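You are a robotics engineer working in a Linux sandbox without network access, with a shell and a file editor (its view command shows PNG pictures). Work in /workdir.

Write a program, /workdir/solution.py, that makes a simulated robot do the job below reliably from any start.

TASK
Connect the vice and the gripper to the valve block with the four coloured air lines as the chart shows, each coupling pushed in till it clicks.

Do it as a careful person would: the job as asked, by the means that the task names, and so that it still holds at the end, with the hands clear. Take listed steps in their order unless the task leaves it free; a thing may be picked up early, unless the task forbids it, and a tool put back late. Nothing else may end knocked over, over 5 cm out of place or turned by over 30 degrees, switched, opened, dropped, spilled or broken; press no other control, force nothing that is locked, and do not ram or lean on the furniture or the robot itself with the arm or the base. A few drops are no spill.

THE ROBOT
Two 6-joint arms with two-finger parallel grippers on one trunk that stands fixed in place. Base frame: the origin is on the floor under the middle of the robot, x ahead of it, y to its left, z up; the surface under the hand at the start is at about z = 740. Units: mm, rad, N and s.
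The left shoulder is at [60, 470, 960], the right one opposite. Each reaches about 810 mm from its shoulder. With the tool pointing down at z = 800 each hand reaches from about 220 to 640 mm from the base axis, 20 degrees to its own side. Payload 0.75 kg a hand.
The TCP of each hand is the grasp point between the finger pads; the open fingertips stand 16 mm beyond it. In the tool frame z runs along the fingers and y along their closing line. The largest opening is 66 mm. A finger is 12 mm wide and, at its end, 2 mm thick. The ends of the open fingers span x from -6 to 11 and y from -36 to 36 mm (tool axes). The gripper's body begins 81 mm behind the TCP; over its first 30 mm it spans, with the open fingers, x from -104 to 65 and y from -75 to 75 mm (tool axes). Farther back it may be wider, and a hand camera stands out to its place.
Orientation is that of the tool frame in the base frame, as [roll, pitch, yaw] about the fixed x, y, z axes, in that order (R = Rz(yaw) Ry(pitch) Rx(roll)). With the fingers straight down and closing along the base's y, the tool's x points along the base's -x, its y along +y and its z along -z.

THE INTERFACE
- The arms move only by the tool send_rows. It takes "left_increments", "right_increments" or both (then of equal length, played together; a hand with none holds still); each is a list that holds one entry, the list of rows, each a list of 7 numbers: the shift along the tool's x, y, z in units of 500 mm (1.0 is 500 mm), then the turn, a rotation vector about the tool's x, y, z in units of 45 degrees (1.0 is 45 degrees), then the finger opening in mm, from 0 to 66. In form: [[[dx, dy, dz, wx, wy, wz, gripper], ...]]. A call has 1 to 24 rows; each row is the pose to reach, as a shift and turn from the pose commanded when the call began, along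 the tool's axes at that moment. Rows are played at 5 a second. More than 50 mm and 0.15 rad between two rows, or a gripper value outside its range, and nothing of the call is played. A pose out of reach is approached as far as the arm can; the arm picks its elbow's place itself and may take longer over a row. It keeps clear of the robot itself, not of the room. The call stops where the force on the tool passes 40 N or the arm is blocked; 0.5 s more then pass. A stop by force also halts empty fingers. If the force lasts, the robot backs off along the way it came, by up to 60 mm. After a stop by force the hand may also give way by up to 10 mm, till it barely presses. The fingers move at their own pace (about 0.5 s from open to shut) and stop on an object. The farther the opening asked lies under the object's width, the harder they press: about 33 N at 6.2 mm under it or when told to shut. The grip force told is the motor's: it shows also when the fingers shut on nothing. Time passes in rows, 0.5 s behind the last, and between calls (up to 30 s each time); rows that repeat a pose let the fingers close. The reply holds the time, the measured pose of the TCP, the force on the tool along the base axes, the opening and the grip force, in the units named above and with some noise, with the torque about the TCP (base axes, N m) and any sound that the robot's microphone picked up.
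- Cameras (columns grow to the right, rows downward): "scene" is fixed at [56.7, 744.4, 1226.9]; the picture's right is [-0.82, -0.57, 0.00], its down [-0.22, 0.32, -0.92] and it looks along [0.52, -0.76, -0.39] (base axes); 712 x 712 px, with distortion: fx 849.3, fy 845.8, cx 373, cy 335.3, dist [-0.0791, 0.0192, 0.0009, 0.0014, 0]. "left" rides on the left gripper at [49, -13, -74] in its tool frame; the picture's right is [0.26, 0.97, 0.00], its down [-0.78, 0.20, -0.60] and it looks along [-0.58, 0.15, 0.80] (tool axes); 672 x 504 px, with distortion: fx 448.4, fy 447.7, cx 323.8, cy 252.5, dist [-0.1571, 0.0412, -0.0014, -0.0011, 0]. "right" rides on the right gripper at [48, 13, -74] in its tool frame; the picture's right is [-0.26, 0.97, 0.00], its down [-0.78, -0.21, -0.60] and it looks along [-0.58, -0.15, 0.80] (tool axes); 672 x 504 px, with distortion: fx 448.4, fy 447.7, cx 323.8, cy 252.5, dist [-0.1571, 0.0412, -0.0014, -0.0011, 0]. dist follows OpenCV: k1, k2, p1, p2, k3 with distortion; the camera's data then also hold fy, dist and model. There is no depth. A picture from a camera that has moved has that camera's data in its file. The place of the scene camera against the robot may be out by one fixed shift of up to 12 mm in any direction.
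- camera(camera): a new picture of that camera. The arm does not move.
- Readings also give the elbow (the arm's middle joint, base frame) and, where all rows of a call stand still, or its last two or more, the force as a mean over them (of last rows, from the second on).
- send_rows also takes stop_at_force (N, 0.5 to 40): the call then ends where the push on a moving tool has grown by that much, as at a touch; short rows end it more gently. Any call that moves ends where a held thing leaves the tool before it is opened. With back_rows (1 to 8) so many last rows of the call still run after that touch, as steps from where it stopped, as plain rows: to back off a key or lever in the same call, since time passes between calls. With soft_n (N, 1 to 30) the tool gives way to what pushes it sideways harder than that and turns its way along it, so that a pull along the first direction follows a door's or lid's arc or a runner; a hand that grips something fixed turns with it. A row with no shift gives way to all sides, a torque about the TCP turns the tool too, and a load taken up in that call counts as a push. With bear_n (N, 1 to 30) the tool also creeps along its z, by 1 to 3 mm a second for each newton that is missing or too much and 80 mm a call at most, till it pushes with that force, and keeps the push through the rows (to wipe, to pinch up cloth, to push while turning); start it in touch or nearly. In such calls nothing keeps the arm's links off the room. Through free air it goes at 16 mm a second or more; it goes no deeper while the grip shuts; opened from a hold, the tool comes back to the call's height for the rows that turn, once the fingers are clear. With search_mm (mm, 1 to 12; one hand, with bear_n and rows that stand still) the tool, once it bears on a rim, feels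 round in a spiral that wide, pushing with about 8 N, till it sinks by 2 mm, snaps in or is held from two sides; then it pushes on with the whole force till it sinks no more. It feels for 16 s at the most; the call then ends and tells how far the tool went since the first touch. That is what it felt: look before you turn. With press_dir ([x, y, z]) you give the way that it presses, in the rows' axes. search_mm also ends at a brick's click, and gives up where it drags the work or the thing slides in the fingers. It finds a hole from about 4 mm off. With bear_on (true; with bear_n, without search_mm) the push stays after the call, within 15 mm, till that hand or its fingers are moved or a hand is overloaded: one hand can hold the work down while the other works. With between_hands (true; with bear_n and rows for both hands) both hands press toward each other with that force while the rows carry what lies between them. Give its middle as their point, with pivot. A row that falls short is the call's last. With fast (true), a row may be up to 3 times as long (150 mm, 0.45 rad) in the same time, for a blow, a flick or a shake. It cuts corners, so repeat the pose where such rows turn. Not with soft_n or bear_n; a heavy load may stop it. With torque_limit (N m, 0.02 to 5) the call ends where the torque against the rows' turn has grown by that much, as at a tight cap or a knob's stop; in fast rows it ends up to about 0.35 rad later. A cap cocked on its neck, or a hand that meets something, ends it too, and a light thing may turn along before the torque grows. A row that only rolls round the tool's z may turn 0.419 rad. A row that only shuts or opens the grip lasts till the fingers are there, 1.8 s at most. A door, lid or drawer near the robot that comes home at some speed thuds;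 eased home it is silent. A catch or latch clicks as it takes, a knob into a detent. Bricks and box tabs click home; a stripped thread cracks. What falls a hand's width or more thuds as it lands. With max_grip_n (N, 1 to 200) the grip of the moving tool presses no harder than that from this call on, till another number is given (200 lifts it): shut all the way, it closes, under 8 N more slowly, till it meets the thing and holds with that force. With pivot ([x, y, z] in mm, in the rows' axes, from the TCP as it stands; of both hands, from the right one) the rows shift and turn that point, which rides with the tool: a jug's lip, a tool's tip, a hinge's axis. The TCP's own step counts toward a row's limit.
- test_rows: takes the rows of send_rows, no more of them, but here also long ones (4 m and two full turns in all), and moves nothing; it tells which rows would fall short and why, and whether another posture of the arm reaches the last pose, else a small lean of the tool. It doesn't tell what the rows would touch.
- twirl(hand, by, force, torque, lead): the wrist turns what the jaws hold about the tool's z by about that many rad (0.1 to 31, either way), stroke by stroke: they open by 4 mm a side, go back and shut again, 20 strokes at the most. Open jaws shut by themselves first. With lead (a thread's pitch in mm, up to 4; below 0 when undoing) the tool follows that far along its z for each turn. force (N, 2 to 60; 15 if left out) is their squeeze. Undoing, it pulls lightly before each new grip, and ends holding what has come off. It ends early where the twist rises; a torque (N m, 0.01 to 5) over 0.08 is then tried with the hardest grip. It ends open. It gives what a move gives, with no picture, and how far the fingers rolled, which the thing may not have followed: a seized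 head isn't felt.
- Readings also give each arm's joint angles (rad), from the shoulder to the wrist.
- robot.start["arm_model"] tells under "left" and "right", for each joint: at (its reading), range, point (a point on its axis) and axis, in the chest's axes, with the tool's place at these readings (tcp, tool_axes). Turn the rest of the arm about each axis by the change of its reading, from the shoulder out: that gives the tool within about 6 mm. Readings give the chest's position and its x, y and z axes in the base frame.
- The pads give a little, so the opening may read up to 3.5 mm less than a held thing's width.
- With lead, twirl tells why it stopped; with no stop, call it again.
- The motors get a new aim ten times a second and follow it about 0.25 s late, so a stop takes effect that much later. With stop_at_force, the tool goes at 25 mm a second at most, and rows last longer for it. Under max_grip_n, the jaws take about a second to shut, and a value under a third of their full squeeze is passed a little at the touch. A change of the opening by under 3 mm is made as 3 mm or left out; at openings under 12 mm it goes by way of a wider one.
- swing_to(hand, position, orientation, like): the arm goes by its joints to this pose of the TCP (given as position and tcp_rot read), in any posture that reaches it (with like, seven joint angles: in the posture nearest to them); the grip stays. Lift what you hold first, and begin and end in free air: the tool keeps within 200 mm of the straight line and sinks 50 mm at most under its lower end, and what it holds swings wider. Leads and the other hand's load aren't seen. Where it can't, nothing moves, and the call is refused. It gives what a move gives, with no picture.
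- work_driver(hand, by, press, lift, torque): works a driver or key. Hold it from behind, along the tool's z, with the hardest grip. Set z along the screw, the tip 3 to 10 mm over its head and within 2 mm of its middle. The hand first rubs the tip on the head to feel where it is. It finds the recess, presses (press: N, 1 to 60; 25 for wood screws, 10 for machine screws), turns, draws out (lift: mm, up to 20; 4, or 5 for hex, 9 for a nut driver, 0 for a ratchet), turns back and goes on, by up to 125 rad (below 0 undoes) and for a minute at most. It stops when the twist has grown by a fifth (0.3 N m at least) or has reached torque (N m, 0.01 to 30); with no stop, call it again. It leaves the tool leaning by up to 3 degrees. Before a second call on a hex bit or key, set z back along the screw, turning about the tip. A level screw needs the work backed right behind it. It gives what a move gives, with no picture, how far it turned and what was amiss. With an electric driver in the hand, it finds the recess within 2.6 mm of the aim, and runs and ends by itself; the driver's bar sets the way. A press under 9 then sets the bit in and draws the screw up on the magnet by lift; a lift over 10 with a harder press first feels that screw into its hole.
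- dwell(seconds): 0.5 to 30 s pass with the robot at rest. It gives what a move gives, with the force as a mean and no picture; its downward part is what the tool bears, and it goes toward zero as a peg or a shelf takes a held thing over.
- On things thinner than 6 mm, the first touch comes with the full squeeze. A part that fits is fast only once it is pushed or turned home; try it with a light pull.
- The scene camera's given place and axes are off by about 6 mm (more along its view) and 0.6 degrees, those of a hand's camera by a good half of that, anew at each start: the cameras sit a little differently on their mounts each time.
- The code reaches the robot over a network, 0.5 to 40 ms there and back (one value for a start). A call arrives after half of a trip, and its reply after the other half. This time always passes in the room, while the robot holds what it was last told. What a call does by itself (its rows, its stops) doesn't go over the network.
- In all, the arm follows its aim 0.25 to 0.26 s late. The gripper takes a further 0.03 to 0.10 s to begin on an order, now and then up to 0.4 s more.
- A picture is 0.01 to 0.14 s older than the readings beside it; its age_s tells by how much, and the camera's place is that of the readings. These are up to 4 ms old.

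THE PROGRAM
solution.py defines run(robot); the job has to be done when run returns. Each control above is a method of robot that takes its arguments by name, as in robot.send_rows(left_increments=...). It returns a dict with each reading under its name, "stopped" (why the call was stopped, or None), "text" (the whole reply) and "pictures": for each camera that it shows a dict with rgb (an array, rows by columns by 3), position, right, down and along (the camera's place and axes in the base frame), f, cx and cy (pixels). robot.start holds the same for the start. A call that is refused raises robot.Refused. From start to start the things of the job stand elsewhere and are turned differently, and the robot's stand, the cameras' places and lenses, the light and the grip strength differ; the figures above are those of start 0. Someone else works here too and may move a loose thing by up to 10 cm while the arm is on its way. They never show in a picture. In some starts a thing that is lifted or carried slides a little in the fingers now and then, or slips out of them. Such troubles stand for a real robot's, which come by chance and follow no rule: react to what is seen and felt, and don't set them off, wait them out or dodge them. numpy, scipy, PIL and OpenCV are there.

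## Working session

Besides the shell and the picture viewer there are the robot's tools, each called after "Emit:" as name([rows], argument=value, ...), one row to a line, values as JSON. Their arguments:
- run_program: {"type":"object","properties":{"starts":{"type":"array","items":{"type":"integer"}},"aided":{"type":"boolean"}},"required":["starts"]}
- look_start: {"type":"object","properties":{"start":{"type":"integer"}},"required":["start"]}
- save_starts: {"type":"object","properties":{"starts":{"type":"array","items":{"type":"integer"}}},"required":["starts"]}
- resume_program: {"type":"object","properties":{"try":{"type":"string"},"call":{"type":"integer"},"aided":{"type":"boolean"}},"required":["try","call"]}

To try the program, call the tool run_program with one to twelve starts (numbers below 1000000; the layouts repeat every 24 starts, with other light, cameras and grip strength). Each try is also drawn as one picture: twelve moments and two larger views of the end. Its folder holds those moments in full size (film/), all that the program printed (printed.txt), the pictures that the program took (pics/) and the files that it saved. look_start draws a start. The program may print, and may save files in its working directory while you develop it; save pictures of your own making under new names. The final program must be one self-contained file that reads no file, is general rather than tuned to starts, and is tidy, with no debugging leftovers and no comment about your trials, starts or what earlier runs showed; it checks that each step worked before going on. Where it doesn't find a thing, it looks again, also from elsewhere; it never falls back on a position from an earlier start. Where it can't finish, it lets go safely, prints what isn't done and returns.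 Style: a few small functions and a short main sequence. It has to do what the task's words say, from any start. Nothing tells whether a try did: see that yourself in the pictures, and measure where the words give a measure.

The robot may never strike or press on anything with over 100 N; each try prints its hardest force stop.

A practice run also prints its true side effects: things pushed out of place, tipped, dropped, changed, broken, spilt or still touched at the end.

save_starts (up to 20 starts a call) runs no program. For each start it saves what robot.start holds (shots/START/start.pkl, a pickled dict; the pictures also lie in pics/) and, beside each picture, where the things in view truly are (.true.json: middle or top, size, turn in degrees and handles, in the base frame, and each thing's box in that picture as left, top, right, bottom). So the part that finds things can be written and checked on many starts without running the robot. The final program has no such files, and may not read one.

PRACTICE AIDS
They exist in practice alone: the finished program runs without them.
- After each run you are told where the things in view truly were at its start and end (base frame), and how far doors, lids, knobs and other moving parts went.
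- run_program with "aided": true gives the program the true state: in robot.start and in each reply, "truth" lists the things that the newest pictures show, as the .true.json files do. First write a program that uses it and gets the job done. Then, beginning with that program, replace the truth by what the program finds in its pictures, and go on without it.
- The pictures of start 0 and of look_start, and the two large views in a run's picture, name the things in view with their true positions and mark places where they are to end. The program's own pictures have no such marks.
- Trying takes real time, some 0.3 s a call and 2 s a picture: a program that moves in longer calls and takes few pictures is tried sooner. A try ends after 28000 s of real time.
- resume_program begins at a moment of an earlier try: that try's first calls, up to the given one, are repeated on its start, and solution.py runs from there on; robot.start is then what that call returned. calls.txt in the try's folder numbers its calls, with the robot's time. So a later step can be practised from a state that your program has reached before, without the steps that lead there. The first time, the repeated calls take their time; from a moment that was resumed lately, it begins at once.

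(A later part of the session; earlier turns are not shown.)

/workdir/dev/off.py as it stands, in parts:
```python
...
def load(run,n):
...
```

```bash
cd /workdir && cat dev/p4_job.py
```

```text
# ---------------------------------------------------------------- room for the hand

# Boxes as (low corner, high corner): the blocks with what stands on them (row frame), the robot's own platform (base frame).
BLOCKS = [((0, 150, -43), (120, 252, 32)), ((10, 155, 32), (110, 247, 57)), ((0, -81, -43), (60, 81, 27)),
          ((12, -62, 27), (70, 62, 57)), ((0, -245, -43), (60, -157, 27)), ((12, -235, 27), (45, -167, 87))]
PLATFORM = [((-300, -600, 770), (160, 600, 833))]
BENCH_DEPTH = 275.0  # from the ports to the bench's near edge
OPEN, WIDE, SHUT_ON_HEXAGON = 28.0, 66.0, 15.0
PAD = np.array([2.5, 0.0, 8.0])  # the place between the pads that takes a coupling's axis (tool frame)
LEAN, GRIP_AT = 18.0, -6.0
LONGEST_LEVER = 515.0  # an arm cannot push firmly along a line that passes farther from its shoulder
SEATED_DEPTH, DETENT_DEPTH = TIP - HEX_FRONT, 8.0

# Where an end may be gripped: place along it, turn of the hand, cost. A cost under 1 means that it can be plugged so.
END_GRIPS = [(GRIP_AT + shift, 0, abs(shift) / 40) for shift in (0, -3, 6)] + [(-3, 180, 1.0)]
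END_GRIPS += [(along, turn, 1.0 + abs(along) / 200) for along in (19, -27, -40, -52) for turn in (0, 180)]
HOSE_GRIPS = [(0, 0, 0.0), (0, 180, 0.0)]
FINGER_PATH = np.array([(x, side * y, z) for x in (-6, -2, 3, 7, 11) for y in (13.5, 16.5) for z in (13, 8, 0, -12, -24) for side in (-1, 1)])


def hand_points(opening):
    """Points on the hand's outside (tool frame), the fingertips' corners first."""
    sections = [((-6, 11), 2, 16), ((-11, 15), 7, 0), ((-16, 20), 12, -15), ((-20, 24), 17, -32), ((-25, 28), 20, -48), ((-20, 22), 20, -65)]
    fingers = [(x, side * (opening / 2 + thick), z) for xs, thick, z in sections for x in xs for side in (-1, 1)]
    rail = [(x, y, -78) for x in (-20, 20) for y in (-75, -55, 55, 75)]
    cameras = [(x, y, z) for x, z in ((45, -80), (64, -74), (-70, -110), (-108, -100)) for y in (-24, 24)]
    return np.array(fingers + rail + cameras, float)


FINGERTIPS = hand_points(SHUT_ON_HEXAGON)[:4]


def gap_to(boxes, points):
    low, high = np.array(boxes, float).transpose(1, 0, 2)
    return np.maximum(low - points[:, None], points[:, None] - high).max(2).min()


def under_bench(tool, thing):
    """How far the fingertips would go under the bench, whose height is taken from the thing that lies on it."""
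    return max(BENCH_Z + np.clip(thing.pos[2] - LYING_Z, -4, 1.5) - (tool @ FINGERTIPS)[:, 2].min(), 0)


def grip_pose(coupling, along=GRIP_AT, turn=0, lean=LEAN, roll=0):
    """The tool around a lying coupling or hose, with the fingertips no lower than the bench."""
    coupling = coupling.shifted(UP * (HOSE_Z - LYING_Z) * (along < TAIL - 5))
    tool = coupling @ tool_pose((along, 0, 0), turn, lean, roll) @ Pose(-PAD)
    return tool.shifted(tool.rot[:, 2] * under_bench(tool, coupling) / tool.rot[2, 2])


PLAIN_HOLD = grip_pose(Pose((0, 0, LYING_Z))).inverse() @ Pose((0, 0, LYING_Z))


def backed_off(tool, by):
    return tool @ Pose((0, 0, -by))


def at_port(port, held, depth, roll):
    """The tool's pose that holds the nipple so deep in the port."""
    return port @ Pose.of((depth - TIP, 0, 0), roll=roll) @ held.inverse()


def distance(a, b):
    return np.linalg.norm(a.pos - b.pos)


class Job:
    """What is known of the work: where the ports are, which line goes where, what is done and what was last seen."""

    def __init__(self, arms, row, wiring):
        self.arms, self.row, self.wiring = arms, row, wiring
        self.seated, self.tried, self.views, self.last_arm = set(), [], [], arms[0]

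    def port(self, index):
        return port_of(self.row, index)

    def free_ports(self, colour):
        return [index for index in self.wiring[colour] if index not in self.seated]

    def plugged(self, colour):
        """The poses of the line's ends that sit in their ports."""
        return [self.port(index) @ Pose((-HEX_FRONT, 0, 0)) for index in self.wiring[colour] if index in self.seated]

    def tries_near(self, pose, within):
        return sum(distance(pose, other) < within for other in self.tried)

    def use(self, arm):
        """Gets the other arm out of the way."""
        self.last_arm = arm
        park(next(other for other in self.arms if other is not arm))

    def room(self, tool, opening=OPEN):
        """How far the hand stays from the blocks, the seated couplings and the platform."""
        plugs = [((-50, PORT_Y[index] - 8, -60), (0, PORT_Y[index] + 8, 8)) for index in self.seated]
        points = tool @ hand_points(opening)
        return min(gap_to(BLOCKS + plugs, self.row.inverse() @ points), gap_to(PLATFORM, points) - 8)

    def roll_for(self, arm, index, held=None):
        """The least roll about the port's axis with which the arm can plug it, or None."""
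        margin = 8 if held else 14
        if abs((self.port(index).inverse() @ arm.shoulder)[1]) > LONGEST_LEVER:
            return None
        for roll in -arm.sign * np.arange(0, 43 if held else 37, 6):
            tool = at_port(self.port(index), held or PLAIN_HOLD, 7, roll)
            if arm.reaches(tool, margin) and self.room(tool) > 2:
                return roll
        return None

    def grips(self, arm, thing, places=END_GRIPS):
        """The arm's ways to take a lying thing, as (cost, tool pose, whether it can be plugged so)."""
        found = []
        for (along, turn, cost), lean, roll in product(places, (LEAN, 10, 25), (0, -12, 12, -24, 24)):
            tool = grip_pose(thing, along, turn, lean, roll)
            if arm.reaches(tool, 4) and arm.reaches(tool.shifted(UP * 100)) and min(self.room(tool), self.room(tool, 0)) > 6:
                extra = abs(lean - LEAN) / 50 + abs(roll) / 100 + 0.4 * self.tries_near(tool, 7)
                found.append((cost + extra, tool, cost < 1))
        return found


# ---------------------------------------------------------------- looking over the bench

# Places from which a hand looks down on the bench: back, aside, up, heading, lean (row frame, left arm's signs).
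OVERVIEWS = [(185, 250, 280, -88, -24), (185, 420, 280, -88, -24), (240, 150, 230, -50, -20), (130, 320, 260, -15, -20)]
MAP_STEP = 2.5


def overviews(job):
    """Takes one overview after another, with the last used arm first, and yields each."""
    job.views = []
    for back, aside, up, heading, lean in OVERVIEWS:
        for arm in sorted(job.arms, key=lambda arm: arm is not job.last_arm):
            poses = [tool_pose(job.row @ (-back, (aside + more) * arm.sign, up), job.row.heading + heading * arm.sign, lean) for more in (0, 40, 80)]
            for pose in [pose for pose in poses if arm.reaches(pose)][:1]:
                job.use(arm)
                arm.opening = WIDE
                rise_to(arm, pose)
                job.views.append(with_bare(arm.look(), 6))
                yield job.views[-1][0]


def look_all_over(job):
    """Renews the overviews of both halves of the bench."""
    list(islice(overviews(job), 4))
    [trace("pic", "map", view, [], []) for view, _ in job.views]  #DBG


def line_map(job, colour):
    """Where the overviews show a line on the bench: all its points, and poses along its bare hose."""
    xs, ys = np.arange(-BENCH_DEPTH - 20, -8, MAP_STEP), np.arange(-640, 640, MAP_STEP)
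    grid = job.row @ np.stack(np.meshgrid(xs, ys, [HOSE_Z - PORT_Z], indexing="ij"), -1)[:, :, 0]
    steepness = np.array([unit(view.camera.pos - grid)[..., 2] * (view.sample(view.val, grid) > 0.3) for view, _ in job.views])
    paints = np.array([view.sample(view.paint[colour], grid) for view, _ in job.views])
    mask = (np.take_along_axis(paints, steepness.argmax(0)[None], 0)[0] > 0.5) & (steepness.max(0) > 0.6)
    labels, _ = ndimage.label(ndimage.binary_dilation(mask, iterations=3))
    mask &= np.bincount(labels[mask], minlength=labels.max() + 1)[labels] > 60
    points, hose = grid[mask], []
    for point in points[::6]:
        around = points[np.linalg.norm(points - point, axis=1) < 17]
        spreads, axes = np.linalg.eigh(np.cov(around[:, :2].T)) if len(around) > 14 else (None, None)
        if axes is not None and spreads[0] < 9 and spreads[1] > 55:
            hose.append(Pose.of(around.mean(0), heading_of(axes[:, 1])))
    return points, hose


def loose_couplings(job, view, colour, middle, radius):
    """The couplings around a point that are neither plugged nor part of the blocks or the chart, as (pose, likeness)."""
    def is_loose(pose):
        x, y, _ = job.row.inverse() @ pose.pos
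        ray = unit(pose.pos - view.camera.pos)
        on_plug = any(np.linalg.norm(np.cross(end.pos - view.camera.pos, ray)) < 16 for end in job.plugged(colour))
        return x < (-8 if abs(y) < 260 else 90) and ray[2] < -0.5 and not on_plug
    return [(pose, score) for pose, score in level_couplings(view, colour, middle, radius) if score > 0.6 and is_loose(pose)]


def has_outline(view, colour, pose, score):
    """Whether the picture's edges bear out a likeness. It takes more for yellow, whose hose is as yellow as brass."""
    _, share = fit_outline(view, pose, lambda trial: coupling_outline(view, colour, trial), (3, 3, 3, 10, 4, 4), (4, 2))
    return score + share > (1.52 if colour == "yellow" else 1.28)


def find_ends(job, colour):
    """The line's loose ends. Looks from more places until it is sure of them all."""
    wanted, seen, ends = len(job.free_ports(colour)), [], []
    for view in overviews(job):
        found = loose_couplings(job, view, colour, np.r_[view.camera.pos[:2], LYING_Z], 330)
        found = [(pose, score) for pose, score in found if has_outline(view, colour, pose, score)]
        trace("pic", "over", view, [f[0] for f in found], [], [(p.pos.round().tolist(), round(p.heading), round(float(s), 2)) for p, s in found])  #DBG
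        seen += [(score - 0.08 * job.tries_near(pose, 20), pose) for pose, score in found]
        ends = []
        for score, pose in sorted(seen, key=lambda item: -item[0]):
            if len(ends) < wanted and all(np.any(np.abs(other.inverse() @ pose.pos) > (36, 14, 50)) for _, other in ends):
                ends.append((score, pose))
        if len(ends) == wanted and ends[-1][0] > 0.84 - 0.03 * len(job.views):
            break
    return [pose for _, pose in ends]


# ---------------------------------------------------------------- taking and laying down

def see_lying(view, colour, guesses):
    """The exact pose of a lying or propped coupling, from the guess that fits the picture best, or None."""
    fits = []
    for guess in guesses:
        likeliest, _ = best_nearby(view, colour, guess, np.arange(-6, 7, 2), np.arange(-4.5, 5, 1.5), (-4, 0, 4), (-6, 0, 6), (-14, 0, 14))
        for start in (likeliest, guess):
            if all(share < 0.9 for _, share in fits):
                fits.append(fit_coupling(view, colour, start, (3, 3, 4, 10, 6, 4)))
    trace("pic", "lying", view, [f[0] for f in fits], [], *[x for f in fits for x in f])  #DBG
    pose, share = max(fits, key=lambda fit: fit[1], default=(None, 0))
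    if share < 0.55:
        return None
    pitch = -np.degrees(np.arcsin(pose.axis[2]))
    return Pose.of(pose.pos, pose.heading, pitch if abs(pitch) > 5 else 0)


def inspect(job, arm, colour, guess):
    """Brings the hand's camera close over a coupling. Returns the picture and the coupling's exact pose, or None."""
    heading = min(job.grips(arm, guess), key=lambda grip: grip[0])[1].heading + 180
    tools = [tool_pose(Pose.of(guess.pos, heading) @ (-back, 0, up), heading, lean, roll)
             for up, roll, (back, lean) in product((95, 120, 150), (0, -15, 15), ((45, 8), (20, -5), (0, -15), (60, 20)))]
    tool = next((tool for tool in tools if arm.reaches(tool) and job.room(tool, WIDE) > 10), None)
    if not tool or not arm.move(tool.shifted(UP * 30), tool):
        return None, None
    view = arm.look()
    found = [seen for lift in (0, 15, 30) for seen in loose_couplings(job, view, colour, guess.pos + UP * lift, 60)]
    found.sort(key=lambda seen: np.linalg.norm((seen[0].pos - guess.pos)[:2]) / 150 - seen[1])
    return view, see_lying(view, colour, [pose for pose, _ in found[:2]] + [guess])


def close_on(arm, tool):
    """Goes down to a grip, or until the fingertips touch, and shuts the fingers. Tells whether they hold something of a line's size."""
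    for gap in (10, 4, 1):
        if not arm.move(backed_off(tool, gap), pace=6):
            return False
        if arm.force[2] > 9:
            arm.move(backed_off(arm.pose, 0.8))
            break
    arm.grip(0)
    trace("gripped", arm.width, arm.grasp)  #DBG
    return 2 < arm.width < 19


def pick(job, arm, colour, guess):
    """Takes hold of a line's end and lifts it. Returns the coupling's pose in the tool frame and whether that is fit to plug."""
    view, coupling = inspect(job, arm, colour, guess)
    grips = job.grips(arm, coupling) if coupling else []
    job.tried.append(guess)
    if not grips:
        return None, False
    views = job.views + [with_bare(view, 1)]
    costs = [cost + 8 * crowding(views, tool @ FINGER_PATH).mean() for cost, tool, _ in grips]
    _, tool, fit_to_plug = grips[int(np.argmin(costs))]
    held = tool.inverse() @ coupling
    trace("grip", min(costs), grips[int(np.argmin(costs))][0], fit_to_plug, held, 'best plug', min([c for c, g in zip(costs, grips) if g[2]], default=9))  #DBG
    job.tried[-1] = tool
    arm.opening = OPEN
    arm.move(backed_off(tool, 45).shifted(UP * 40), backed_off(tool, 45), backed_off(tool, 22), pace=15)
    if fit_to_plug:
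        coupling = see_lying(arm.look(), colour, [coupling])
        if not coupling:
            return None, False
        tool = coupling @ held.inverse()
        tool = tool.shifted(UP * under_bench(tool, coupling))
    if not close_on(arm, tool):
        return None, False
    held = arm.pose.inverse() @ coupling
    fit_to_plug &= 12 < arm.width < 17
    lifted = arm.move(backed_off(arm.pose, 25), backed_off(arm.pose, 25).shifted(UP * 65), pace=15)
    return (held, fit_to_plug) if lifted and arm.width > 2 else (None, False)


def let_go(arm):
    """Opens the fingers a little and draws them back."""
    arm.grip(OPEN)
    arm.move(backed_off(arm.pose, 45), pace=15)


def lay_down(arm, tool):
    """Lowers what the hand holds at the tool's place until the fingertips are at the bench, and lets go."""
    tool = tool.shifted(UP * (BENCH_Z + 2 - (tool @ FINGERTIPS)[:, 2].min()))
    if arm.move(tool.shifted(UP * 70), pace=20):
        arm.move(tool.shifted(UP * 15), tool, pace=12)
    let_go(arm)


def put_down(job, arm, colour, index, held):
    """Lays the held end on a bare spot from where an arm can take it to its port."""
    here, others = arm.pose @ held, [other for other in COLOURS if other != colour]
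    takers = [taker for taker in job.arms if job.roll_for(taker, index) is not None]
    lanes = [PORT_Y[port] for port in job.wiring[colour] if port != index]
    patch = np.array(list(product(range(-60, 41, 8), range(-28, 29, 7), (-4, 10, 24))), float)
    options = []
< truncated lines 294-351 >
...0)


def pull_aside(job, colour, side, lane):
    """Moves a line by its bend until it lies clear of the stretch in front of the ports. Tells whether it had to.

    A line that crosses another may be caught in it, so it is peeled off the bench and carried hanging."""
    points, hose = line_map(job, colour)
    if not hose or (side * (job.row.inverse() @ points)[:, 1]).min() > CLEAR_OF_PORTS - 25:
        return False
    ends = ends_of(job, points, side)
    others = np.vstack([line_map(job, other)[0] for other in COLOURS if other != colour])
    length = max(np.linalg.norm(spot.pos - ends) for spot in hose)

    def in_lane(spot, share, height):
        aside = CLEAR_OF_PORTS + 25 + share * np.linalg.norm(spot.pos - ends)
        return Pose.of(job.row @ (-lane, side * aside, HOSE_Z + height - PORT_Z), spot.heading + 90 * side - heading_of(spot.pos - ends))

    def dragging(spot):
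        return [spot.shifted(UP * 25), in_lane(spot, 1, 25), in_lane(spot, 1, 10)]

    def hanging(spot):
        way = [spot.shifted((ends - spot.pos) * share + UP * height) for share, height in ((0.05, 100), (0.2, 220), (0.33, 320))]
        way += [in_lane(spot, share, height) for share, height in ((0.1, 320), (0.1, 270), (0.45, 210), (0.75, 130), (1, 35), (1.1, 10))]
        return [Pose(pose.pos, Pose.of(roll=side * TILT * ramp(pose.pos[2] - HOSE_Z, 10, 250)).rot @ pose.rot) for pose in way]

    outline = cv2.convexHull(points[:, :2].astype(np.float32))
    crossed = sum(cv2.pointPolygonTest(outline, point[:2], True) > 10 for point in others) > 10
    ways = [hanging, dragging] if crossed else [dragging]
    return any(haul(job, hose, lambda spot: (length - np.linalg.norm(spot.pos - ends)) / 40, way) for way in ways)


def make_room(job):
    """Pulls all lines but the first aside, so that each can later be laid over the finished ones. Returns the lines' order."""
    look_all_over(job)
    lines = {colour: line_map(job, colour)[0] for colour in COLOURS}
    lines = {colour: points if len(points) else job.row @ [(-BENCH_DEPTH, 1, 0)] for colour, points in lines.items()}
    sides = {colour: np.sign((job.row.inverse() @ points)[:, 1].mean()) for colour, points in lines.items()}
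    backs = {colour: -(job.row.inverse() @ ends_of(job, points, sides[colour]))[0] for colour, points in lines.items()}
    order = sorted(COLOURS, key=lambda colour: min(sides[colour] * job.port(index).pos[1] for index in job.wiring[colour]))
    trace("ORDER", order, backs)  #DBG
    for _ in range(3):
        moved = False
        for colour in sorted(order[1:], key=backs.get):
            nearer = any(sides[other] == sides[colour] and backs[other] < backs[colour] for other in COLOURS)
            if pull_aside(job, colour, sides[colour], LANES[nearer]):
                moved = True
                look_all_over(job)
        if not moved:
            break
    return [(colour, sides[colour]) for colour in order]


def bring_out(job, colour):
    """Takes a hose near its loose end and drags that to a clear place, for an end that is hemmed in, hidden or over the edge."""
    look_all_over(job)
    points, hose = line_map(job, colour)
    if not hose:
        return
    anchor, points = next(iter(job.plugged(colour)), job.row).pos, points[::3]
    hops = cdist(points, points)
    along = dijkstra(hops * (1 + (hops / 25) ** 4), indices=cdist([anchor], points).argmin())
    end = points[along.argmax()]
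    others = [other for other in COLOURS if other != colour]

    def crowded(place):
        trail = np.linspace(place, (place + end) / 2, 12)[:, None] + lathe([(0, 0), (0, 20)], 6)[:, [1, 2, 0]]
        return crowding(job.views, trail, others).mean()
    places = [job.row @ (-back, y, HOSE_Z - PORT_Z) for back, y in product((100, 150, 200), range(-450, 451, 50))]
    places = [place for place in places if 150 < np.linalg.norm(place - anchor) < 400]
    places.sort(key=lambda place: abs(np.linalg.norm(place - end) - 260) / 200 + 8 * crowded(place) + 0.5 * job.tries_near(Pose(place), 60))

    def rest(spot):
        return along.max() - along[cdist([spot.pos], points).argmin()]

    def way_to(place):
        def way_of(spot):
            goal = Pose.of(place, spot.heading + heading_of(end - place) - heading_of(end - spot.pos))
            return [spot.shifted(UP * 110), goal.shifted(UP * 110), goal.shifted(UP * 10)]
        return way_of
    hose = [spot for spot in hose if rest(spot) > 40]
    trace("BRING", end, along.max(), places[0])  #DBG
    for place in places[:12]:
        if haul(job, hose, lambda spot: abs(rest(spot) - 80) / 100, way_to(place)):
            job.tried.append(Pose(place))
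            return


# ---------------------------------------------------------------- plugging

# A cocked coupling jams, so it is pushed at several small tilts: force, pitch, heading.
ROCKING = [(20, -1.5, 0), (21, -3, 0), (21, 1, 1.5), (22, -1, 0), (23, -3, 0), (22, 1, -1.5), (24, -1, 0), (25, -3, 0)]


def see_held(arm, view, colour, held):
    """The held coupling's pose in the tool frame as the picture shows it, or None, also if it sits too near the fingertips."""
    spread, shifts = (3, 2, 3, 15, 6, 2), (np.arange(-12, 12.1, 1.5), (-2, 0, 2), np.arange(-6, 6.1, 1.5))
    pose, share = fit_coupling(view, colour, arm.pose @ held, spread)
    if share < 0.85:
        guess, _ = best_nearby(view, colour, arm.pose @ held, *shifts, pitches=range(-24, 25, 6))
        pose, share = max((pose, share), fit_coupling(view, colour, guess, spread), key=lambda fit: fit[1])
    seen = arm.pose.inverse() @ pose
    trace("pic", "held", view, [pose], [], seen, share)  #DBG
    at_pads = seen.pos + seen.axis * (PAD[0] - seen.pos[0]) / seen.axis[0]
    if share < 0.55 or at_pads[2] > 18.3:
        return None
    across = unit(np.cross(np.cross(seen.axis, (0, 1, 0)), seen.axis))
    return Pose(seen.pos, np.c_[seen.axis, across, np.cross(seen.axis, across)])


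def see_port(view, port, coupling):
    """The port's pose, corrected by its ring as seen past the held coupling."""
    hidden = [hull_of(view, coupling, part) for part in (NIPPLE, HEXAGON)]
    seen, share = fit_outline(view, port, lambda trial: ring_outline(view, trial, [0], hidden), (3, 3, 3, 0.1, 0.1, 0.1), (12, 6, 3, 2))
    trace("pic", "ring", view, [coupling], [seen], seen.pos - port.pos, share)  #DBG
    return seen if share > 0.45 else port


def tip_in(port, arm, held):
    """Where the nipple's tip is in the port's frame."""
    return port.inverse() @ (arm.pose @ held @ (TIP, 0, 0))


def feel_in(arm, port, held):
    """Presses lightly along the port's axis. Tells whether the nipple went into the hole."""
    for force in (5, 10, 14, 16):
        arm.press(arm.pose @ held.pos, port.axis, force)
        depth = tip_in(port, arm, held)[0]
        trace("tip", force, tip_in(port, arm, held))  #DBG
        trace("truth", arm, port)  #DBG
        if arm.clicked or (force > 12 and depth > 5):
            return True
        if force > 8 and depth < 2.5:
            break
    arm.ease()
    return False


def push_home(arm, port, held, more, rocking=ROCKING):
    """Pushes firmly and rocks the coupling a little about its nipple, until it clicks or slides in the fingers. Then eases off."""
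    start, nipple = arm.pose, arm.pose @ held @ (TIP - 4, 0, 0)
    for force, pitch, heading in rocking:
        if arm.clicked or arm.width < 5.8 or (arm.pose.pos - start.pos) @ port.axis > 8:
            break
        pivot = arm.pose @ held @ (TIP - 4, 0, 0)
        rocked = Pose.of(nipple + port.axis * ((pivot - nipple) @ port.axis), heading, pitch) @ start.shifted(-nipple)
        arm.press(pivot, port.axis, force + more, rocked)
        trace("tip", 'push', f"{force + more}/{pitch}/{heading}", tip_in(port, arm, held))  #DBG
        trace("truth", arm, port)  #DBG
    arm.ease()


def insert(job, arm, colour, index, held):
    """Steers the held coupling into a port. Returns the port's and the coupling's poses as seen, and whether it went in."""
    port = job.port(index)
    for attempt in range(4):
        roll = job.roll_for(arm, index, held)
        if roll is None:
            break
        start = at_port(port, held, -45, roll)
        arm.move(*[start.shifted(UP * 60)] * (attempt == 0), start, at_port(port, held, -32, roll), pace=20)
        view = arm.look()
        seen = see_held(arm, view, colour, held) if arm.width > 10 else None
        held = seen or held
        roll = job.roll_for(arm, index, held)
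        if not seen or roll is None:
            break
        port = see_port(view, port, arm.pose @ held)
        for depth in (-20, -11, -5, 0, 3):
            aside = port.rot @ (tip_in(port, arm, held) * (0, 0.3, 0.3)) * (depth > -10)
            arm.move(at_port(port, held, depth, roll).shifted(aside), pace=5)
            trace("tip", tip_in(port, arm, held))  #DBG
            if depth == -11:
                port = see_port(arm.look(), port, arm.pose @ held)
        if arm.width > 10 and feel_in(arm, port, held):
            return port, held, True
        arm.move(arm.pose.shifted(-12 * port.axis), pace=5)
    return port, held, False


def take_ferrule(arm, port):
    """Shifts the grip on a half-inserted coupling to behind its hexagon, past which the fingers cannot slide."""
    coupling = port @ Pose((DETENT_DEPTH - TIP, 0, 0))
    tool = Pose(coupling @ (-26, 0, 0), arm.pose.rot) @ Pose(-PAD)
    arm.grip(OPEN - 4)
    arm.move(tool.shifted(-6 * port.axis), pace=6)
    arm.move(tool, pace=3)
    arm.grip(0)
    trace("regrip", arm.width)  #DBG
    return arm.pose.inverse() @ coupling


def plug(job, arm, colour, index, held):
    """Takes the held coupling to its port and pushes it in until it clicks; failing that, lays it down again."""
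    arm.clicked = False
    port, held, entered = insert(job, arm, colour, index, held)
    if entered:
        push_home(arm, port, held, 0)
        for more in (2, 6):
            if not arm.clicked:
                held = take_ferrule(arm, port)
                push_home(arm, port, held, more)
    trace("PLUG", colour, PORTS[index], arm.clicked)  #DBG
    if arm.clicked:
        job.seated.add(index)
        job.tried = []
    if arm.clicked or arm.width < 2:
        let_go(arm)
    else:
        arm.move(arm.pose.shifted(-40 * port.axis), arm.pose.shifted(UP * 60 - 40 * port.axis), pace=10)
        put_down(job, arm, colour, index, held)


def confirm(job, index):
    """Takes a seated coupling once more and pushes it home, in case its hose was tugged. If it has come out, it counts as loose."""
    port = job.port(index)
    arm = min(job.arms, key=lambda arm: distance(Pose(arm.shoulder), port))
    roll = job.roll_for(arm, index)
    trace("CONFIRM", arm.side, PORTS[index], roll)  #DBG
    if roll is None:
        return
    tool = at_port(port, PLAIN_HOLD, SEATED_DEPTH - 2, roll)
    job.use(arm)
    arm.opening, arm.clicked = OPEN, False
    rise_to(arm, backed_off(tool, 60))
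    if arm.move(backed_off(tool, 22), pace=15) and close_on(arm, tool) and arm.width > 10:
        push_home(arm, port, PLAIN_HOLD, 0, ROCKING[:4])
    elif arm.width <= 10:
        job.seated.remove(index)
    let_go(arm)


# ---------------------------------------------------------------- the job

def pairings(job, colour, ends):
    """Which end should go to which port, as (cost, end, port), so that the hose keeps its bend and drags the other end least."""
    ports = job.free_ports(colour)
    if len(ports) == 2 and len(ends) == 2 and distance(*ends) > 120:
        ends = sorted(ends, key=lambda end: -end.pos[1])
        return [(distance(job.port(port), other) / 300, end, port) for end, other, port in zip(ends, ends[::-1], ports)]
    found = []
    for end, other in zip(ends, ends[::-1]):
        far = max(ports, key=lambda port: abs(job.port(port).pos[1] - end.pos[1]))
        on_its_side = ((other.inverse() @ end.pos)[1] > 0) == (far == ports[0])
        found.append((0.0 if on_its_side else 0.8, end, far))
    return found


def next_move(job, colour):
    """The (arm, colour, end, port) to work on next, or None if no end can be found and reached."""
    options = []
    for (cost, end, index), arm in product(pairings(job, colour, find_ends(job, colour)), job.arms):
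        grip = min((cost for cost, _, _ in job.grips(arm, end)), default=None)
        if grip is not None:
            handing_on = 0.9 * (job.roll_for(arm, index) is None)
            options.append((cost + grip + handing_on + 0.4 * job.tries_near(end, 25) + arm.stretch(grip_pose(end)) / 1000, (arm, colour, end, index)))
    return min(options, key=lambda option: option[0], default=(0, None))[1]


def work_on(job, arm, colour, end, index):
    """Takes an end and plugs it, or lays it where that can be done next. Tells whether it got hold of it."""
    trace("WORK", arm.side, colour, end, PORTS[index], job.roll_for(arm, index))  #DBG
    job.use(arm)
    held, fit_to_plug = pick(job, arm, colour, end)
    if fit_to_plug and job.roll_for(arm, index, held) is not None:
        plug(job, arm, colour, index, held)
    elif held:
        put_down(job, arm, colour, index, held)
    else:
        let_go(arm)
    return held is not None


def connect_line(job, colour, side):
    """Works on a line until both ends are in. An end that cannot be found or taken is brought out by its hose."""
    job.last_arm, job.tried, misses = job.arms[int(side < 0)], [], 0
    for _ in range(16):
        if not job.free_ports(colour):
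            return
        trace("state", job, colour, side)  #DBG
        move = next_move(job, colour) if misses < 2 else None
        if move:
            misses = 0 if work_on(job, *move) else misses + 1
        else:
            bring_out(job, colour)
            misses = 0


def connect_all(job):
    """Connects line after line, then makes sure of each coupling, and goes round again for any that is missing."""
    order = make_room(job)
    trace("order", order)  #DBG
    for _ in range(3):
        for colour, side in order:
            connect_line(job, colour, side)
        trace("state", job, None, None)  #DBG
        for index in sorted(job.seated):
            confirm(job, index)
        if len(job.seated) == len(PORTS):
            break


def run(robot):
    arms, job = [Arm(robot, "left"), Arm(robot, "right")], None
    try:
        row = survey(arms)
        wiring = row and read_wiring(arms, row)
        if wiring:
            job = Job(arms, row, wiring)
            trace("state", job, None, None)  #DBG
            connect_all(job)
        else:
            print("The ports or the chart could not be made out.")
    except robot.Refused as refusal:
        print(f"A move was refused: {refusal}")
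        for arm in arms:
            let_go(arm)
    for arm in arms:
        park(arm)
    missing = [name for index, name in enumerate(PORTS) if not job or index not in job.seated]
    print("Not connected: " + ", ".join(missing) if missing else "All eight couplings clicked home.")
```

```bash
cd /workdir && sed -n 285,356p dev/p4_job.py; cat dev/p9_dbg.py; cat dev/tracer.py; cat dev/jaws.py; cat dev/xl.py; cat dev/resume.py; cat dev/x11.py
```

```text
def put_down(job, arm, colour, index, held):
    """Lays the held end on a bare spot from where an arm can take it to its port."""
    here, others = arm.pose @ held, [other for other in COLOURS if other != colour]
    takers = [taker for taker in job.arms if job.roll_for(taker, index) is not None]
    lanes = [PORT_Y[port] for port in job.wiring[colour] if port != index]
    patch = np.array(list(product(range(-60, 41, 8), range(-28, 29, 7), (-4, 10, 24))), float)
    options = []
    for back, y, heading in product(range(70, 191, 20), range(-360, 361, 20), (0, -20, 20, -40, 40, -65, 65, -90, 90, -135, 135)):
        spot = job.row @ Pose.of((-back, y, LYING_Z + 1 - PORT_Z), heading)
        cost = abs(heading) / 150 + distance(spot, here) / 600 + abs(y - PORT_Y[index]) / 600 + abs(back - 110) / 300
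        cost += 2 * any(distance(spot, end) > 380 for end in job.plugged(colour)) + sum(max(0, 1 - abs(y - lane) / 70) for lane in lanes)
        options.append((cost, spot))
    best = (np.inf, arm.pose)
    for cost, spot in sorted(options, key=lambda option: option[0]):
        if cost >= best[0]:
            break
        for tool in (spot @ Pose.of(roll=roll) @ held.inverse() for roll in (0, -20 * arm.sign)):
            if arm.reaches(tool.shifted(UP * 60), 5) and job.room(tool) > 8:
                spare = max((585 - taker.stretch(grip_pose(spot, roll=12 * -taker.sign)) for taker in takers if taker.reaches(grip_pose(spot), -30)), default=-90)
                total = cost + max(0, 50 - spare) / 50 + 10 * crowding(job.views, spot @ patch, others).mean()
                total += 0.5 * job.tries_near(spot, 40) + 0.8 * (abs(arm.angles_of(tool)[0][0] - arm.angles_of(arm.pose)[0][0]) > 180)
                best = min(best, (total, tool), key=lambda option: option[0])
                break
    trace("put", best[0], best[1] @ held)  #DBG
    lay_down(arm, best[1])


def haul(job, hose, cost_of, way_of):
    """Takes a hose at the cheapest clear spot and carries that spot along a way. Tells whether it found such a spot."""
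    best = (np.inf, None, None, None)
    for spot in sorted(hose, key=cost_of)[:60]:
        if cost_of(spot) >= best[0]:
            break
        on_bench = (job.row.inverse() @ spot.pos)[0] > 12 - BENCH_DEPTH
        for arm in job.arms if on_bench else []:
            for cost, tool, _ in sorted(job.grips(arm, spot, HOSE_GRIPS), key=lambda grip: grip[0])[:6]:
                way = [pose @ spot.inverse() @ tool for pose in way_of(spot)]
                cost += cost_of(spot) + 8 * crowding(job.views, tool @ FINGER_PATH).mean() + 0.5 * job.tries_near(tool, 25)
                if cost < best[0] and arm.follows(tool, *way, way[-1].shifted(UP * 70)) and job.room(way[-1]) > 6:
                    best = (cost, arm, tool, way)
    _, arm, tool, way = best
    trace("HAUL", best[0], arm and arm.side, tool, way and len(way), way and way[-1])  #DBG
    if not arm:
        return False
    job.use(arm)
    job.tried.append(tool)
    arm.opening = OPEN
    rise_to(arm, backed_off(tool, 45).shifted(UP * 70))
    if arm.move(backed_off(tool, 45), backed_off(tool, 22), pace=15) and close_on(arm, tool):
        arm.move(*way, pace=15)
    let_go(arm)
    return True


# ---------------------------------------------------------------- making room

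CLEAR_OF_PORTS = 265.0  # lines that wait for their turn lie farther aside than this (row frame)
LANES = (80.0, 180.0)  # and so far from the ports
TILT = 40.0  # how far the hand rolls along with a line that swings down


def ends_of(job, points, side):
    """The middle of those points of a line that lie farthest from its side of the bench, which is where its ends are."""
    asides = side * (job.row.inverse() @ points)[:, 1]
    return points[asides < asides.min() + 50].mean(0)


def pull_aside(job, colour, side, lane):
    """Moves a line by its bend until it lies clear of the stretch in front of the ports. Tells whether it had to.



def trace(kind, *args):
    import sys
    sys.path.insert(0, '/workdir/dev')
    import tracer
    tracer.trace(globals(), kind, *args)
import numpy as np, cv2, os, pickle
import dbg
from scipy.spatial.transform import Rotation
np.set_printoptions(suppress=True, linewidth=200, precision=1)
N = [0]; CALLS = [0]; ORDER = []
def log(*a):
    with open('log.txt', 'a') as f: print(*a, file=f)
def fmt(p):
    return f"{p.pos.round(1)} hpr{np.round(Rotation.from_matrix(p.rot).as_euler('ZYX', degrees=True), 1)}"
def trace(G, kind, *a):
    if kind == 'call':
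        CALLS[0] += 1
    elif kind == 'order':
        ORDER[:] = a[0]
    elif kind == 'state':
        job, colour, side = a
        st = dict(call=CALLS[0], row=(job.row.pos, job.row.rot), wiring=job.wiring, seated=set(job.seated), tried=[(p.pos, p.rot) for p in job.tried],
                  last=job.arms.index(job.last_arm), order=list(ORDER), colour=colour,
                  arms=[dict(bias=x.bias, camera_shift=x.camera_shift, lead=x.lead, opening=x.opening) for x in job.arms])
        os.makedirs('state', exist_ok=True); pickle.dump(st, open(f'state/{CALLS[0]}.pkl', 'wb'))
        log('state', CALLS[0], colour)
    elif kind == 'truth':
        arm, port = a
        ts = [t for t in arm.truth or [] if 'coupling' in t['name'] and np.linalg.norm(np.array(t['centre']) - port.pos + (17, 0, 0)) < 16]
        if ts: log('truth', ts[0]['centre'], ts[0]['tilt'])
    elif kind == 'move':
        arm, target = a; tw = target.twist_to(arm.pose)
        t = arm.t
        extra = [l for l in arm.text.split('\n') if not l.startswith(('left', 'right', 'chest', 't:', 'stops so far'))]
        log(f"    mv {arm.side[0]} t={t} {target.pos.round(0)} {arm.angles_of(target)[0].round(0)} err {tw[:3].round(1)} {np.degrees(np.linalg.norm(tw[3:])):.1f} F{arm.force} w{arm.width}", *extra)
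    elif kind == 'pic':
        name, view, couplings, rings = a[:4]
        im = dbg.canvas(view)
        for p in couplings: dbg.outline(im, view, p, [G['NIPPLE'], G['HEXAGON'], G['FERRULE']])
        for p in rings: dbg.outline(im, view, p, [G['lathe']([(0, G['RING_RADIUS'])], 32)], col=(255, 0, 255))
        N[0] += 1; im = im[::-1, ::-1].copy()
        cv2.putText(im, f'{N[0]} {name}', (35, 45), 0, 0.8, (0, 255, 255), 2)
        os.makedirs('dbg', exist_ok=True); cv2.imwrite(f'dbg/{N[0]:03d}.jpg', im)
        pickle.dump(dict(call=CALLS[0], cam=(view.camera.pos, view.camera.rot), name=name, couplings=[(p.pos, p.rot) for p in couplings]), open(f'dbg/{N[0]:03d}.pkl', 'wb'))
        log(f'  pic {N[0]} {name}', *[fmt(x) if hasattr(x, 'rot') else np.round(x, 2) if isinstance(x, (float, np.floating, np.ndarray)) else x for x in a[4:]])
    else:
        log(kind, *[fmt(x) if hasattr(x, 'rot') else np.round(x, 2) if isinstance(x, (float, np.floating, np.ndarray)) else x for x in a])
from off import *
import re,glob
JAWS=np.array(list(product((-8,2,12),(-9,-4.5,0,4.5,9),(0,-8,-16,-24,-32))),float)
res=[]; ims=[]
for d in sorted(glob.glob('/workdir/runs/028*')+glob.glob('/workdir/runs/031*')):
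    run=d.split('/')[-1]; L=open(d+'/log.txt').read().split('\n'); pics=[]
    for i,l in enumerate(L):
        if l.startswith('state'): pics=[]; st=l.split()[1]
        m=re.match(r'  pic (\d+) (over|lying)',l)
        if m: pics.append(int(m.group(1)))
        if l.startswith('WORK'): colour=l.split()[2]
        if l.startswith('grip ') :
            m=re.search(r't=\S+ \[(.*?)\] \[(.*?)\]',L[i+1]); p=np.array(m.group(1).split(),float); h,r,le=np.array(m.group(2).split(),float)
            tool=tool_pose(p,h,le,r)@Pose((0,0,22))
            views=[with_bare(load(run,n)[0],6 if k<len(pics)-1 else 1) for k,n in enumerate(pics)]
            c=crowding(views,tool@JAWS,[o for o in COLOURS if o!=colour])
            cs=load(run,pics[-1])[1]; hp=np.array(re.search(r'\[(.*?)\]',l).group(1).split(),float); hr=np.array(re.search(r'hpr\[(.*?)\]',l).group(1).split(),float)
            cp=tool@Pose.of(hp,*hr); v=views[-1][0]
            c=c*(depth_inside(hull_of(v,cp,np.vstack([NIPPLE,HEXAGON,FERRULE])),v.project(tool@JAWS))<-5)
            if c.mean()>0.03:
                im=dbg.canvas(v)
                for p,k in zip(v.project(tool@JAWS),c): cv2.circle(im,tuple(int(x) for x in p),2,(255,0,255) if k>0.5 else (255,255,255),-1)
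                x,y=np.clip(v.project(tool.pos).astype(int),130,(im.shape[1]-130,im.shape[0]-130)); im=im[y-130:y+130,x-130:x+130][::-1,::-1].copy()
                cv2.putText(im,f'{run[1:3]}_{run[9:]} @{st} {c.mean():.2f}',(5,20),0,0.6,(0,255,255),2); ims.append((c.mean(),im))
            res.append((round(float(c.mean()),3),run,st,pics[-1],colour,l.split()[1:4]))
res.sort(reverse=True)
for r in res[:0]: print(r)
print(len(res))
pickle.dump(res,open('/workdir/dev/jaws.pkl','wb'))

ims.sort(key=lambda x:-x[0]); cv2.imwrite('/workdir/v/a.png',dbg.grid([i for _,i in ims[:30]],6)); print(len(ims))


def load(robot, path):
    import pickle, sys
    sys.path.insert(0, '/workdir/dev')
    import tracer
    st = pickle.load(open(path, 'rb'))
    arms = [Arm(robot, "left"), Arm(robot, "right")]
    for arm, d in zip(arms, st['arms']): arm.__dict__.update(d); arm.lead = np.zeros(6)
    job = Job(arms, Pose(*st['row']), st['wiring'])
    job.seated = st['seated']
    return job


def run(robot):
    import pickle, sys
    sys.path.insert(0, '/workdir/dev')
    import tracer
    st = pickle.load(open(open('/workdir/dev/resume.txt').read().strip(), 'rb'))
    tracer.CALLS[0] = st['call']; tracer.ORDER[:] = st['order']
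    arms = [Arm(robot, "left"), Arm(robot, "right")]
    for arm, d in zip(arms, st['arms']): arm.__dict__.update(d)
    job = Job(arms, Pose(*st['row']), st['wiring'])
    job.seated, job.last_arm = st['seated'], arms[st['last']]
    order = st['order'] or make_room(job)
    trace("order", order)
    for colour, side in order * 2:
        connect_line(job, colour, side)
    for arm in arms:
        park(arm)
    print('missing', [name for index, name in enumerate(PORTS) if index not in job.seated])

exec(open('/workdir/dev/xl.py').read())
def run(robot):
    global take_ferrule
    job = load(robot, '/workdir/runs/031_start68/state/199.pkl')
    job.last_arm = job.arms[0]
    plain = take_ferrule
    def tf(arm, port):
        trace('pic', 'before', arm.look(), [port @ Pose((DETENT_DEPTH - TIP, 0, 0))], [port]); trace('truth', arm, port)
        held = plain(arm, port)
        trace('pic', 'after', arm.look(), [port @ Pose((DETENT_DEPTH - TIP, 0, 0))], [port]); trace('truth', arm, port)
        robot.camera(camera='scene')
        return held
    take_ferrule = tf
    work_on(job, *next_move(job, 'yellow'))
```

```bash
cd /workdir && cat dev/an.py; cat dev/ed.py; cat dev/mkx.sh; ls runs | tail -30; grep -n "out of reach" -r runs/031_start46/*.txt | head -5
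```

```text
import sys,re,glob
for run in sys.argv[1:]:
  for d in sorted(glob.glob(f'/workdir/runs/{run}'), key=lambda s:(len(s),s)):
    print('=====',d.split('/')[-1])
    line=''; lastpic=''
    for l in open(d+'/log.txt'):
        l=l.rstrip()
        m=re.match(r'  pic (\d+) (\w+)',l)
        if m: lastpic=m.group(1)
        if l.startswith('state'):
            if line: print(line)
            line=f"@{l.split()[1]} p{lastpic}"
        elif l.startswith('ORDER'): line+=' '+''.join(w[0] for w in re.findall(r"'(\w+)'",l.split(']')[0]))
        elif l.startswith('CONFIRM'): line+=" k"+l.split()[-2][0]
        elif l.startswith('HAUL'): line+=f" H({l.split()[1]},{l.split()[2][0]})"
        elif l.startswith('WORK'):
            m=re.match(r'WORK (\w+) (\w+) \[(.*?)\] hpr\[ *(\S+).*?\] (.*) (\S+)$',l)
            xy=[round(float(v)) for v in m.group(3).split()[:2]]
            line+=f" {m.group(1)[0]} {m.group(2)} {xy[0]},{xy[1]},{float(m.group(4)):.0f}>{m.group(5).replace('valve ','').replace('gripper ','g').replace('vice ','v')[:2]}/{m.group(6)}"
        elif l.startswith('grip '): line+=f" c{l.split()[1]}{'' if 'True' in l else '!'}"
        elif l.startswith('gripped'): line+=f" w{float(l.split()[1]):.0f}"
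        elif l.startswith('put'): line+=f" put{l.split()[1]}"
        elif l.startswith('regrip'): line+=f" R{float(l.split()[1]):.0f}"
        elif l.startswith('tip push'): line+='.'
        elif l.startswith('truth'): line+=f"({l.split()[1][2:4]},{l.split()[-1]})"
        elif l.startswith('tip 5'): line+=" f"
        elif l.startswith('PLUG'): line+=' OK' if 'True' in l else ' FAIL'
        elif l.startswith('    mv'):
            if 'snap' in l: line+=' *'
            elif 'heard' in l: line+=' ['+re.search(r'heard: (\w+)',l).group(1)+']'
            if 'passed its limit' in l: line+=' [F]'
            elif 'blocked' in l: line+=' [B]'
            elif 'left the tool' in l: line+=' [slip]'
            elif 'stopped' in l or 'short' in l: line+=' ['+l[l.index(' w')+6:][:80]+']'
    print(line)
def edit(p, pairs):
    p='/workdir/dev/'+p; s=open(p).read()
    for a,b,*n in pairs:
        assert s.count(a)==(n[0] if n else 1),(s.count(a),a)
        s=s.replace(a,b)
    open(p,'w').write(s)
def between(p, start, end, new):
    p='/workdir/dev/'+p; s=open(p).read()
    i=s.index(start); j=s.index(end,i+1)
    open(p,'w').write(s[:i]+new+s[j:])
#!/bin/bash
cd /workdir && cat dev/p1_vision.py dev/p2_arm.py dev/p3_survey.py dev/p4_job.py dev/p9_dbg.py $1 > solution.py && python3 -m py_compile solution.py && wc -l solution.py
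027_start11
027_start12
027_start15
028_start16
028_start17
028_start19
028_start22
028_start32
028_start38
028_start44
028_start47
029_start16
029_start22
029_start32
029_start44
029_start47
029_start5
030_start44
031_start26
031_start29
031_start40
031_start43
031_start46
031_start56
031_start68
031_start71
032_start46
033_start46
034_start46
035_start68
```

```bash
cd /workdir && grep -rh -i "reach\|short" runs/0[23]*/log.txt | sed 's/.* w[0-9.]* //' | cut -c1-260 | sed 's/[0-9.]\+/N/g' | sort | uniq -c | sort -rn | head -20; python3 - <<'E'
import pickle
s=pickle.load(open('/workdir/shots/0/start.pkl','rb'))
print(s['arm_model']['left'])
print(s['text'][:1500])
E
grep -rh "heard" runs/0[23]*/log.txt | sed 's/.*heard/heard/' | cut -c1-150 | sort | uniq -c | sort -rn | head
```

```text
     27 T r [N, -N, N, -N, N, N] N [N, N, N, -N, N, N] 'every row is in reach'
     25 T r [N, -N, N, N, N, N] N [-N, N, N, N, N, -N] 'every row is in reach'
     23 T r [N, -N, N, N, N, N] N [N, N, N, N, N, -N] 'every row is in reach'
     17 T r [N, -N, N, N, N, N] N [N, -N, N, N, N, -N] 'every row is in reach'
     17 T r [N, -N, N, -N, -N, N] N [N, N, N, -N, N, N] 'every row is in reach'
     17 T l [N, N, N, -N, N, N] N [N, N, N, N, N, -N] 'every row is in reach'
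     17 T l [N, N, N, -N, N, N] N [N, -N, N, N, N, -N] 'every row is in reach'
     17 T l [N, N, N, -N, N, N] N [-N, N, N, N, N, -N] 'every row is in reach'
     16 T l [N, N, N, N, -N, N] N [N, N, N, -N, N, N] 'every row is in reach'
     16 T l [N, N, N, -N, N, N] N [N, N, N, -N, N, N] 'every row is in reach'
     16 T l [N, N, N, -N, -N, N] N [N, N, N, N, N, -N] 'every row is in reach'
     15 T l [N, N, N, -N, N, N] N [-N, -N, N, N, N, -N] 'every row is in reach'
     14 T l [N, N, N, N, N, N] N [N, N, N, -N, N, N] 'every row is in reach'
     14 T l [N, N, N, N, N, N] N [N, -N, N, -N, N, N] 'every row is in reach'
     13 T r [N, -N, N, N, N, N] N [-N, -N, N, N, N, -N] 'every row is in reach'
     13 T l [N, N, N, N, N, N] N [-N, -N, N, -N, N, N] 'every row is in reach'
     12 T r [N, -N, N, -N, N, N] N [N, -N, N, -N, N, N] 'every row is in reach'
     11 T l [N, N, N, -N, N, N] N [N, -N, N, -N, N, N] 'every row is in reach'
      9 T r [N, -N, N, N, -N, N] N [-N, N, N, N, N, -N] 'every row is in reach'
      8 T l [N, N, N, -N, -N, N] N [-N, N, N, N, N, -N] 'every row is in reach'
{'at': [0.88261, 0.17436, 0.0, 1.21649, 0.00017, 1.76767, 0.87755], 'range': [[-3.05433, 3.05433], [-1.81514, 1.22173], [0.0, 0.0], [0.03491, 3.10669], [-3.05433, 3.05433], [-1.8326, 2.19911], [-3.05433, 3.05433]], 'point': [[60.0, 470.0, -48.0], [60.0, 470.0, 0.0], [60.0, 470.0, 0.0], [130.3, 384.5, 285.1], [255.3, 232.5, 320.9], [317.8, 156.5, 338.8], [316.6, 157.9, 234.1]], 'axis': [[0.0, 0.0, -1.0], [0.7724, 0.6351, 0.0], [0.0, 0.0, 0.0], [0.7724, 0.6351, 0.0], [-0.6249, 0.7599, -0.179], [0.7724, 0.6351, -0.0002], [0.0108, -0.0129, 0.9999]], 'slides': [False, False, False, False, False, False, False], 'tcp': [315.7, 159.1, 139.1], 'tool_axes': [[-0.9999, 0.0042, 0.0101], [0.0044, 0.9999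, 0.0128], [-0.01, 0.0129, -0.9999]]}
t: 0.0
left_position: [315.6, 159.2, 1099.3]
left_tcp_rot: [3.129, -0.01, 3.138]
left_force: [-0.6, 0.0, 0.2]
left_ft_torque: [-0.02, 0.05, 0.05]
left_width: 66.0
left_grasp_force: 0.1
left_joint angles: [0.883, 0.175, 0.0, 1.216, 0.0, 1.768, 0.878]
left_elbow: [130.0, 384.8, 1244.9]
right_position: [321.6, -143.8, 996.1]
right_tcp_rot: [-3.129, -0.01, -3.136]
right_force: [0.7, 0.1, 1.2]
right_ft_torque: [-0.02, 0.02, 0.01]
right_width: 66.0
right_grasp_force: 0.1
right_joint angles: [0.894, 0.223, 0.0, 1.494, 0.002, 1.442, 0.888]
right_elbow: [137.9, -373.0, 1239.0]
chest position: [0.0, -0.0, 959.9]
chest axes: [[1.0, 0.0004, 0.0], [-0.0004, 1.0, 0.0], [0.0, 0.0, 1.0]]
    209 heard: snap
      2 heard: pop
      1 heard: thud stopped in row 13 (right hand): the held thing left the tool; the commanded pose is now the measured one
      1 heard: thud
      1 heard: snap stopped in row 3 (right hand): the force on the tool passed its limit at 40 N (the readings are from after the stop); the commanded pose i
      1 heard: pop stopped in row 9 (left hand): the arm was blocked; the commanded pose is now the measured one
```

```bash
cd /workdir && grep -h "^    mv" runs/0[23]*/log.txt | sed 's/.* w[0-9.]* *//' | cut -c1-300 | sed 's/[0-9]\+\(\.[0-9]\+\)\?/N/g' | sort | uniq -c | sort -rn | head -20; grep -n -i "reach" runs/031_start46/calls.txt runs/03[2-4]_start46/*.txt | cut -c1-400 | head
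```

```text
  13106 
    209 heard: snap
     47 stopped in row N (left hand): the force on the tool passed its limit at N N (the readings are from after the stop); the commanded pose is now the measured one
     13 stopped in row N (right hand): the force on the tool passed its limit at N N (the readings are from after the stop); the commanded pose is now the measured one
      7 stopped in row N (right hand): the held thing left the tool; the commanded pose is now the measured one
      7 stopped in row N (left hand): the held thing left the tool; the commanded pose is now the measured one
      2 heard: pop
      2 as blocked; the commanded pose is now the measured one
      1 heard: thud stopped in row N (right hand): the held thing left the tool; the commanded pose is now the measured one
      1 heard: thud
      1 heard: snap stopped in row N (right hand): the force on the tool passed its limit at N N (the readings are from after the stop); the commanded pose is now the measured one
runs/033_start46/log.txt:133:TEXT [ 61.  35.  55. -45. 126.  83.] 105.7 "t: 105.7\nleft_position: [356.8, 171.7, 1057.8]\nleft_tcp_rot: [2.428, 0.712, -2.775]\nleft_force: [-5.6, 11.3, -4.3]\nleft_ft_torque: [-0.21, 0.01, -0.17]\nleft_width: 5.0\nleft_grasp_force: 33.3\nleft_joint angles: [1.066, 0.609, 0.0, 0.962, -0.791, 2.19, 1.442]\nleft_elbow: [167.1, 276.9, 1172.0]\nleft hand out of reach, a
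runs/033_start46/log.txt:135:TEXT [  31.   22.  145. -108.   31.  167.] 114.0 "t: 114.0\nleft_position: [370.8, 399.7, 762.8]\nleft_tcp_rot: [-3.042, 0.639, -2.55]\nleft_force: [-3.5, 1.5, 3.8]\nleft_ft_torque: [-0.16, 0.2, -0.1]\nleft_width: 5.0\nleft_grasp_force: 33.4\nleft_joint angles: [0.538, 0.387, 0.0, 2.532, -1.88, 0.545, 2.916]\nleft_elbow: [204.9, 384.0, 1214.9]\nleft hand out of reach, 
runs/034_start46/log.txt:1:T l [266, 361, 800, -135, 0, 10] 248 [20, 6, 143, 13, 38, -127] 'every row is in reach'
runs/034_start46/log.txt:2:T r [342, -458, 860, -42, -24, 18] 317 [22, 8, 128, -32, 59, 77] 'every row is in reach'
runs/034_start46/log.txt:3:T l [328, 299, 920, -108, 24, 25] 265 [17, -12, 139, 42, 40, -127] 'every row is in reach'
runs/034_start46/log.txt:4:T r [280, -203, 920, 46, -24, 33] 278 [69, -7, 137, -58, 36, 55] 'every row is in reach'
runs/034_start46/log.txt:5:T l [419, 624, 860, -14, 24, 33] 268 [-26, 5, 139, 117, 8, -164] 'every row is in reach'
runs/034_start46/log.txt:6:T r [356, -616, 860, -139, 24, 10] 288 [-12, 2, 135, -41, 34, 157] 'every row is in reach'
runs/034_start46/log.txt:7:T l [259, 419, 920, -21, -24, 10] 242 [-11, -21, 144, 27, 66, -42] 'every row is in reach'
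runs/034_start46/log.txt:8:T r [209, -516, 760, -170, -24, 25] 268 [-22, 24, 139, 4, 50, 135] "right hand would fall short: row 8 (row 8: the arm would meet the robot's body; short by 31.0 mm and 4.643 rad; another posture of the arm reaches the last pose)"
```

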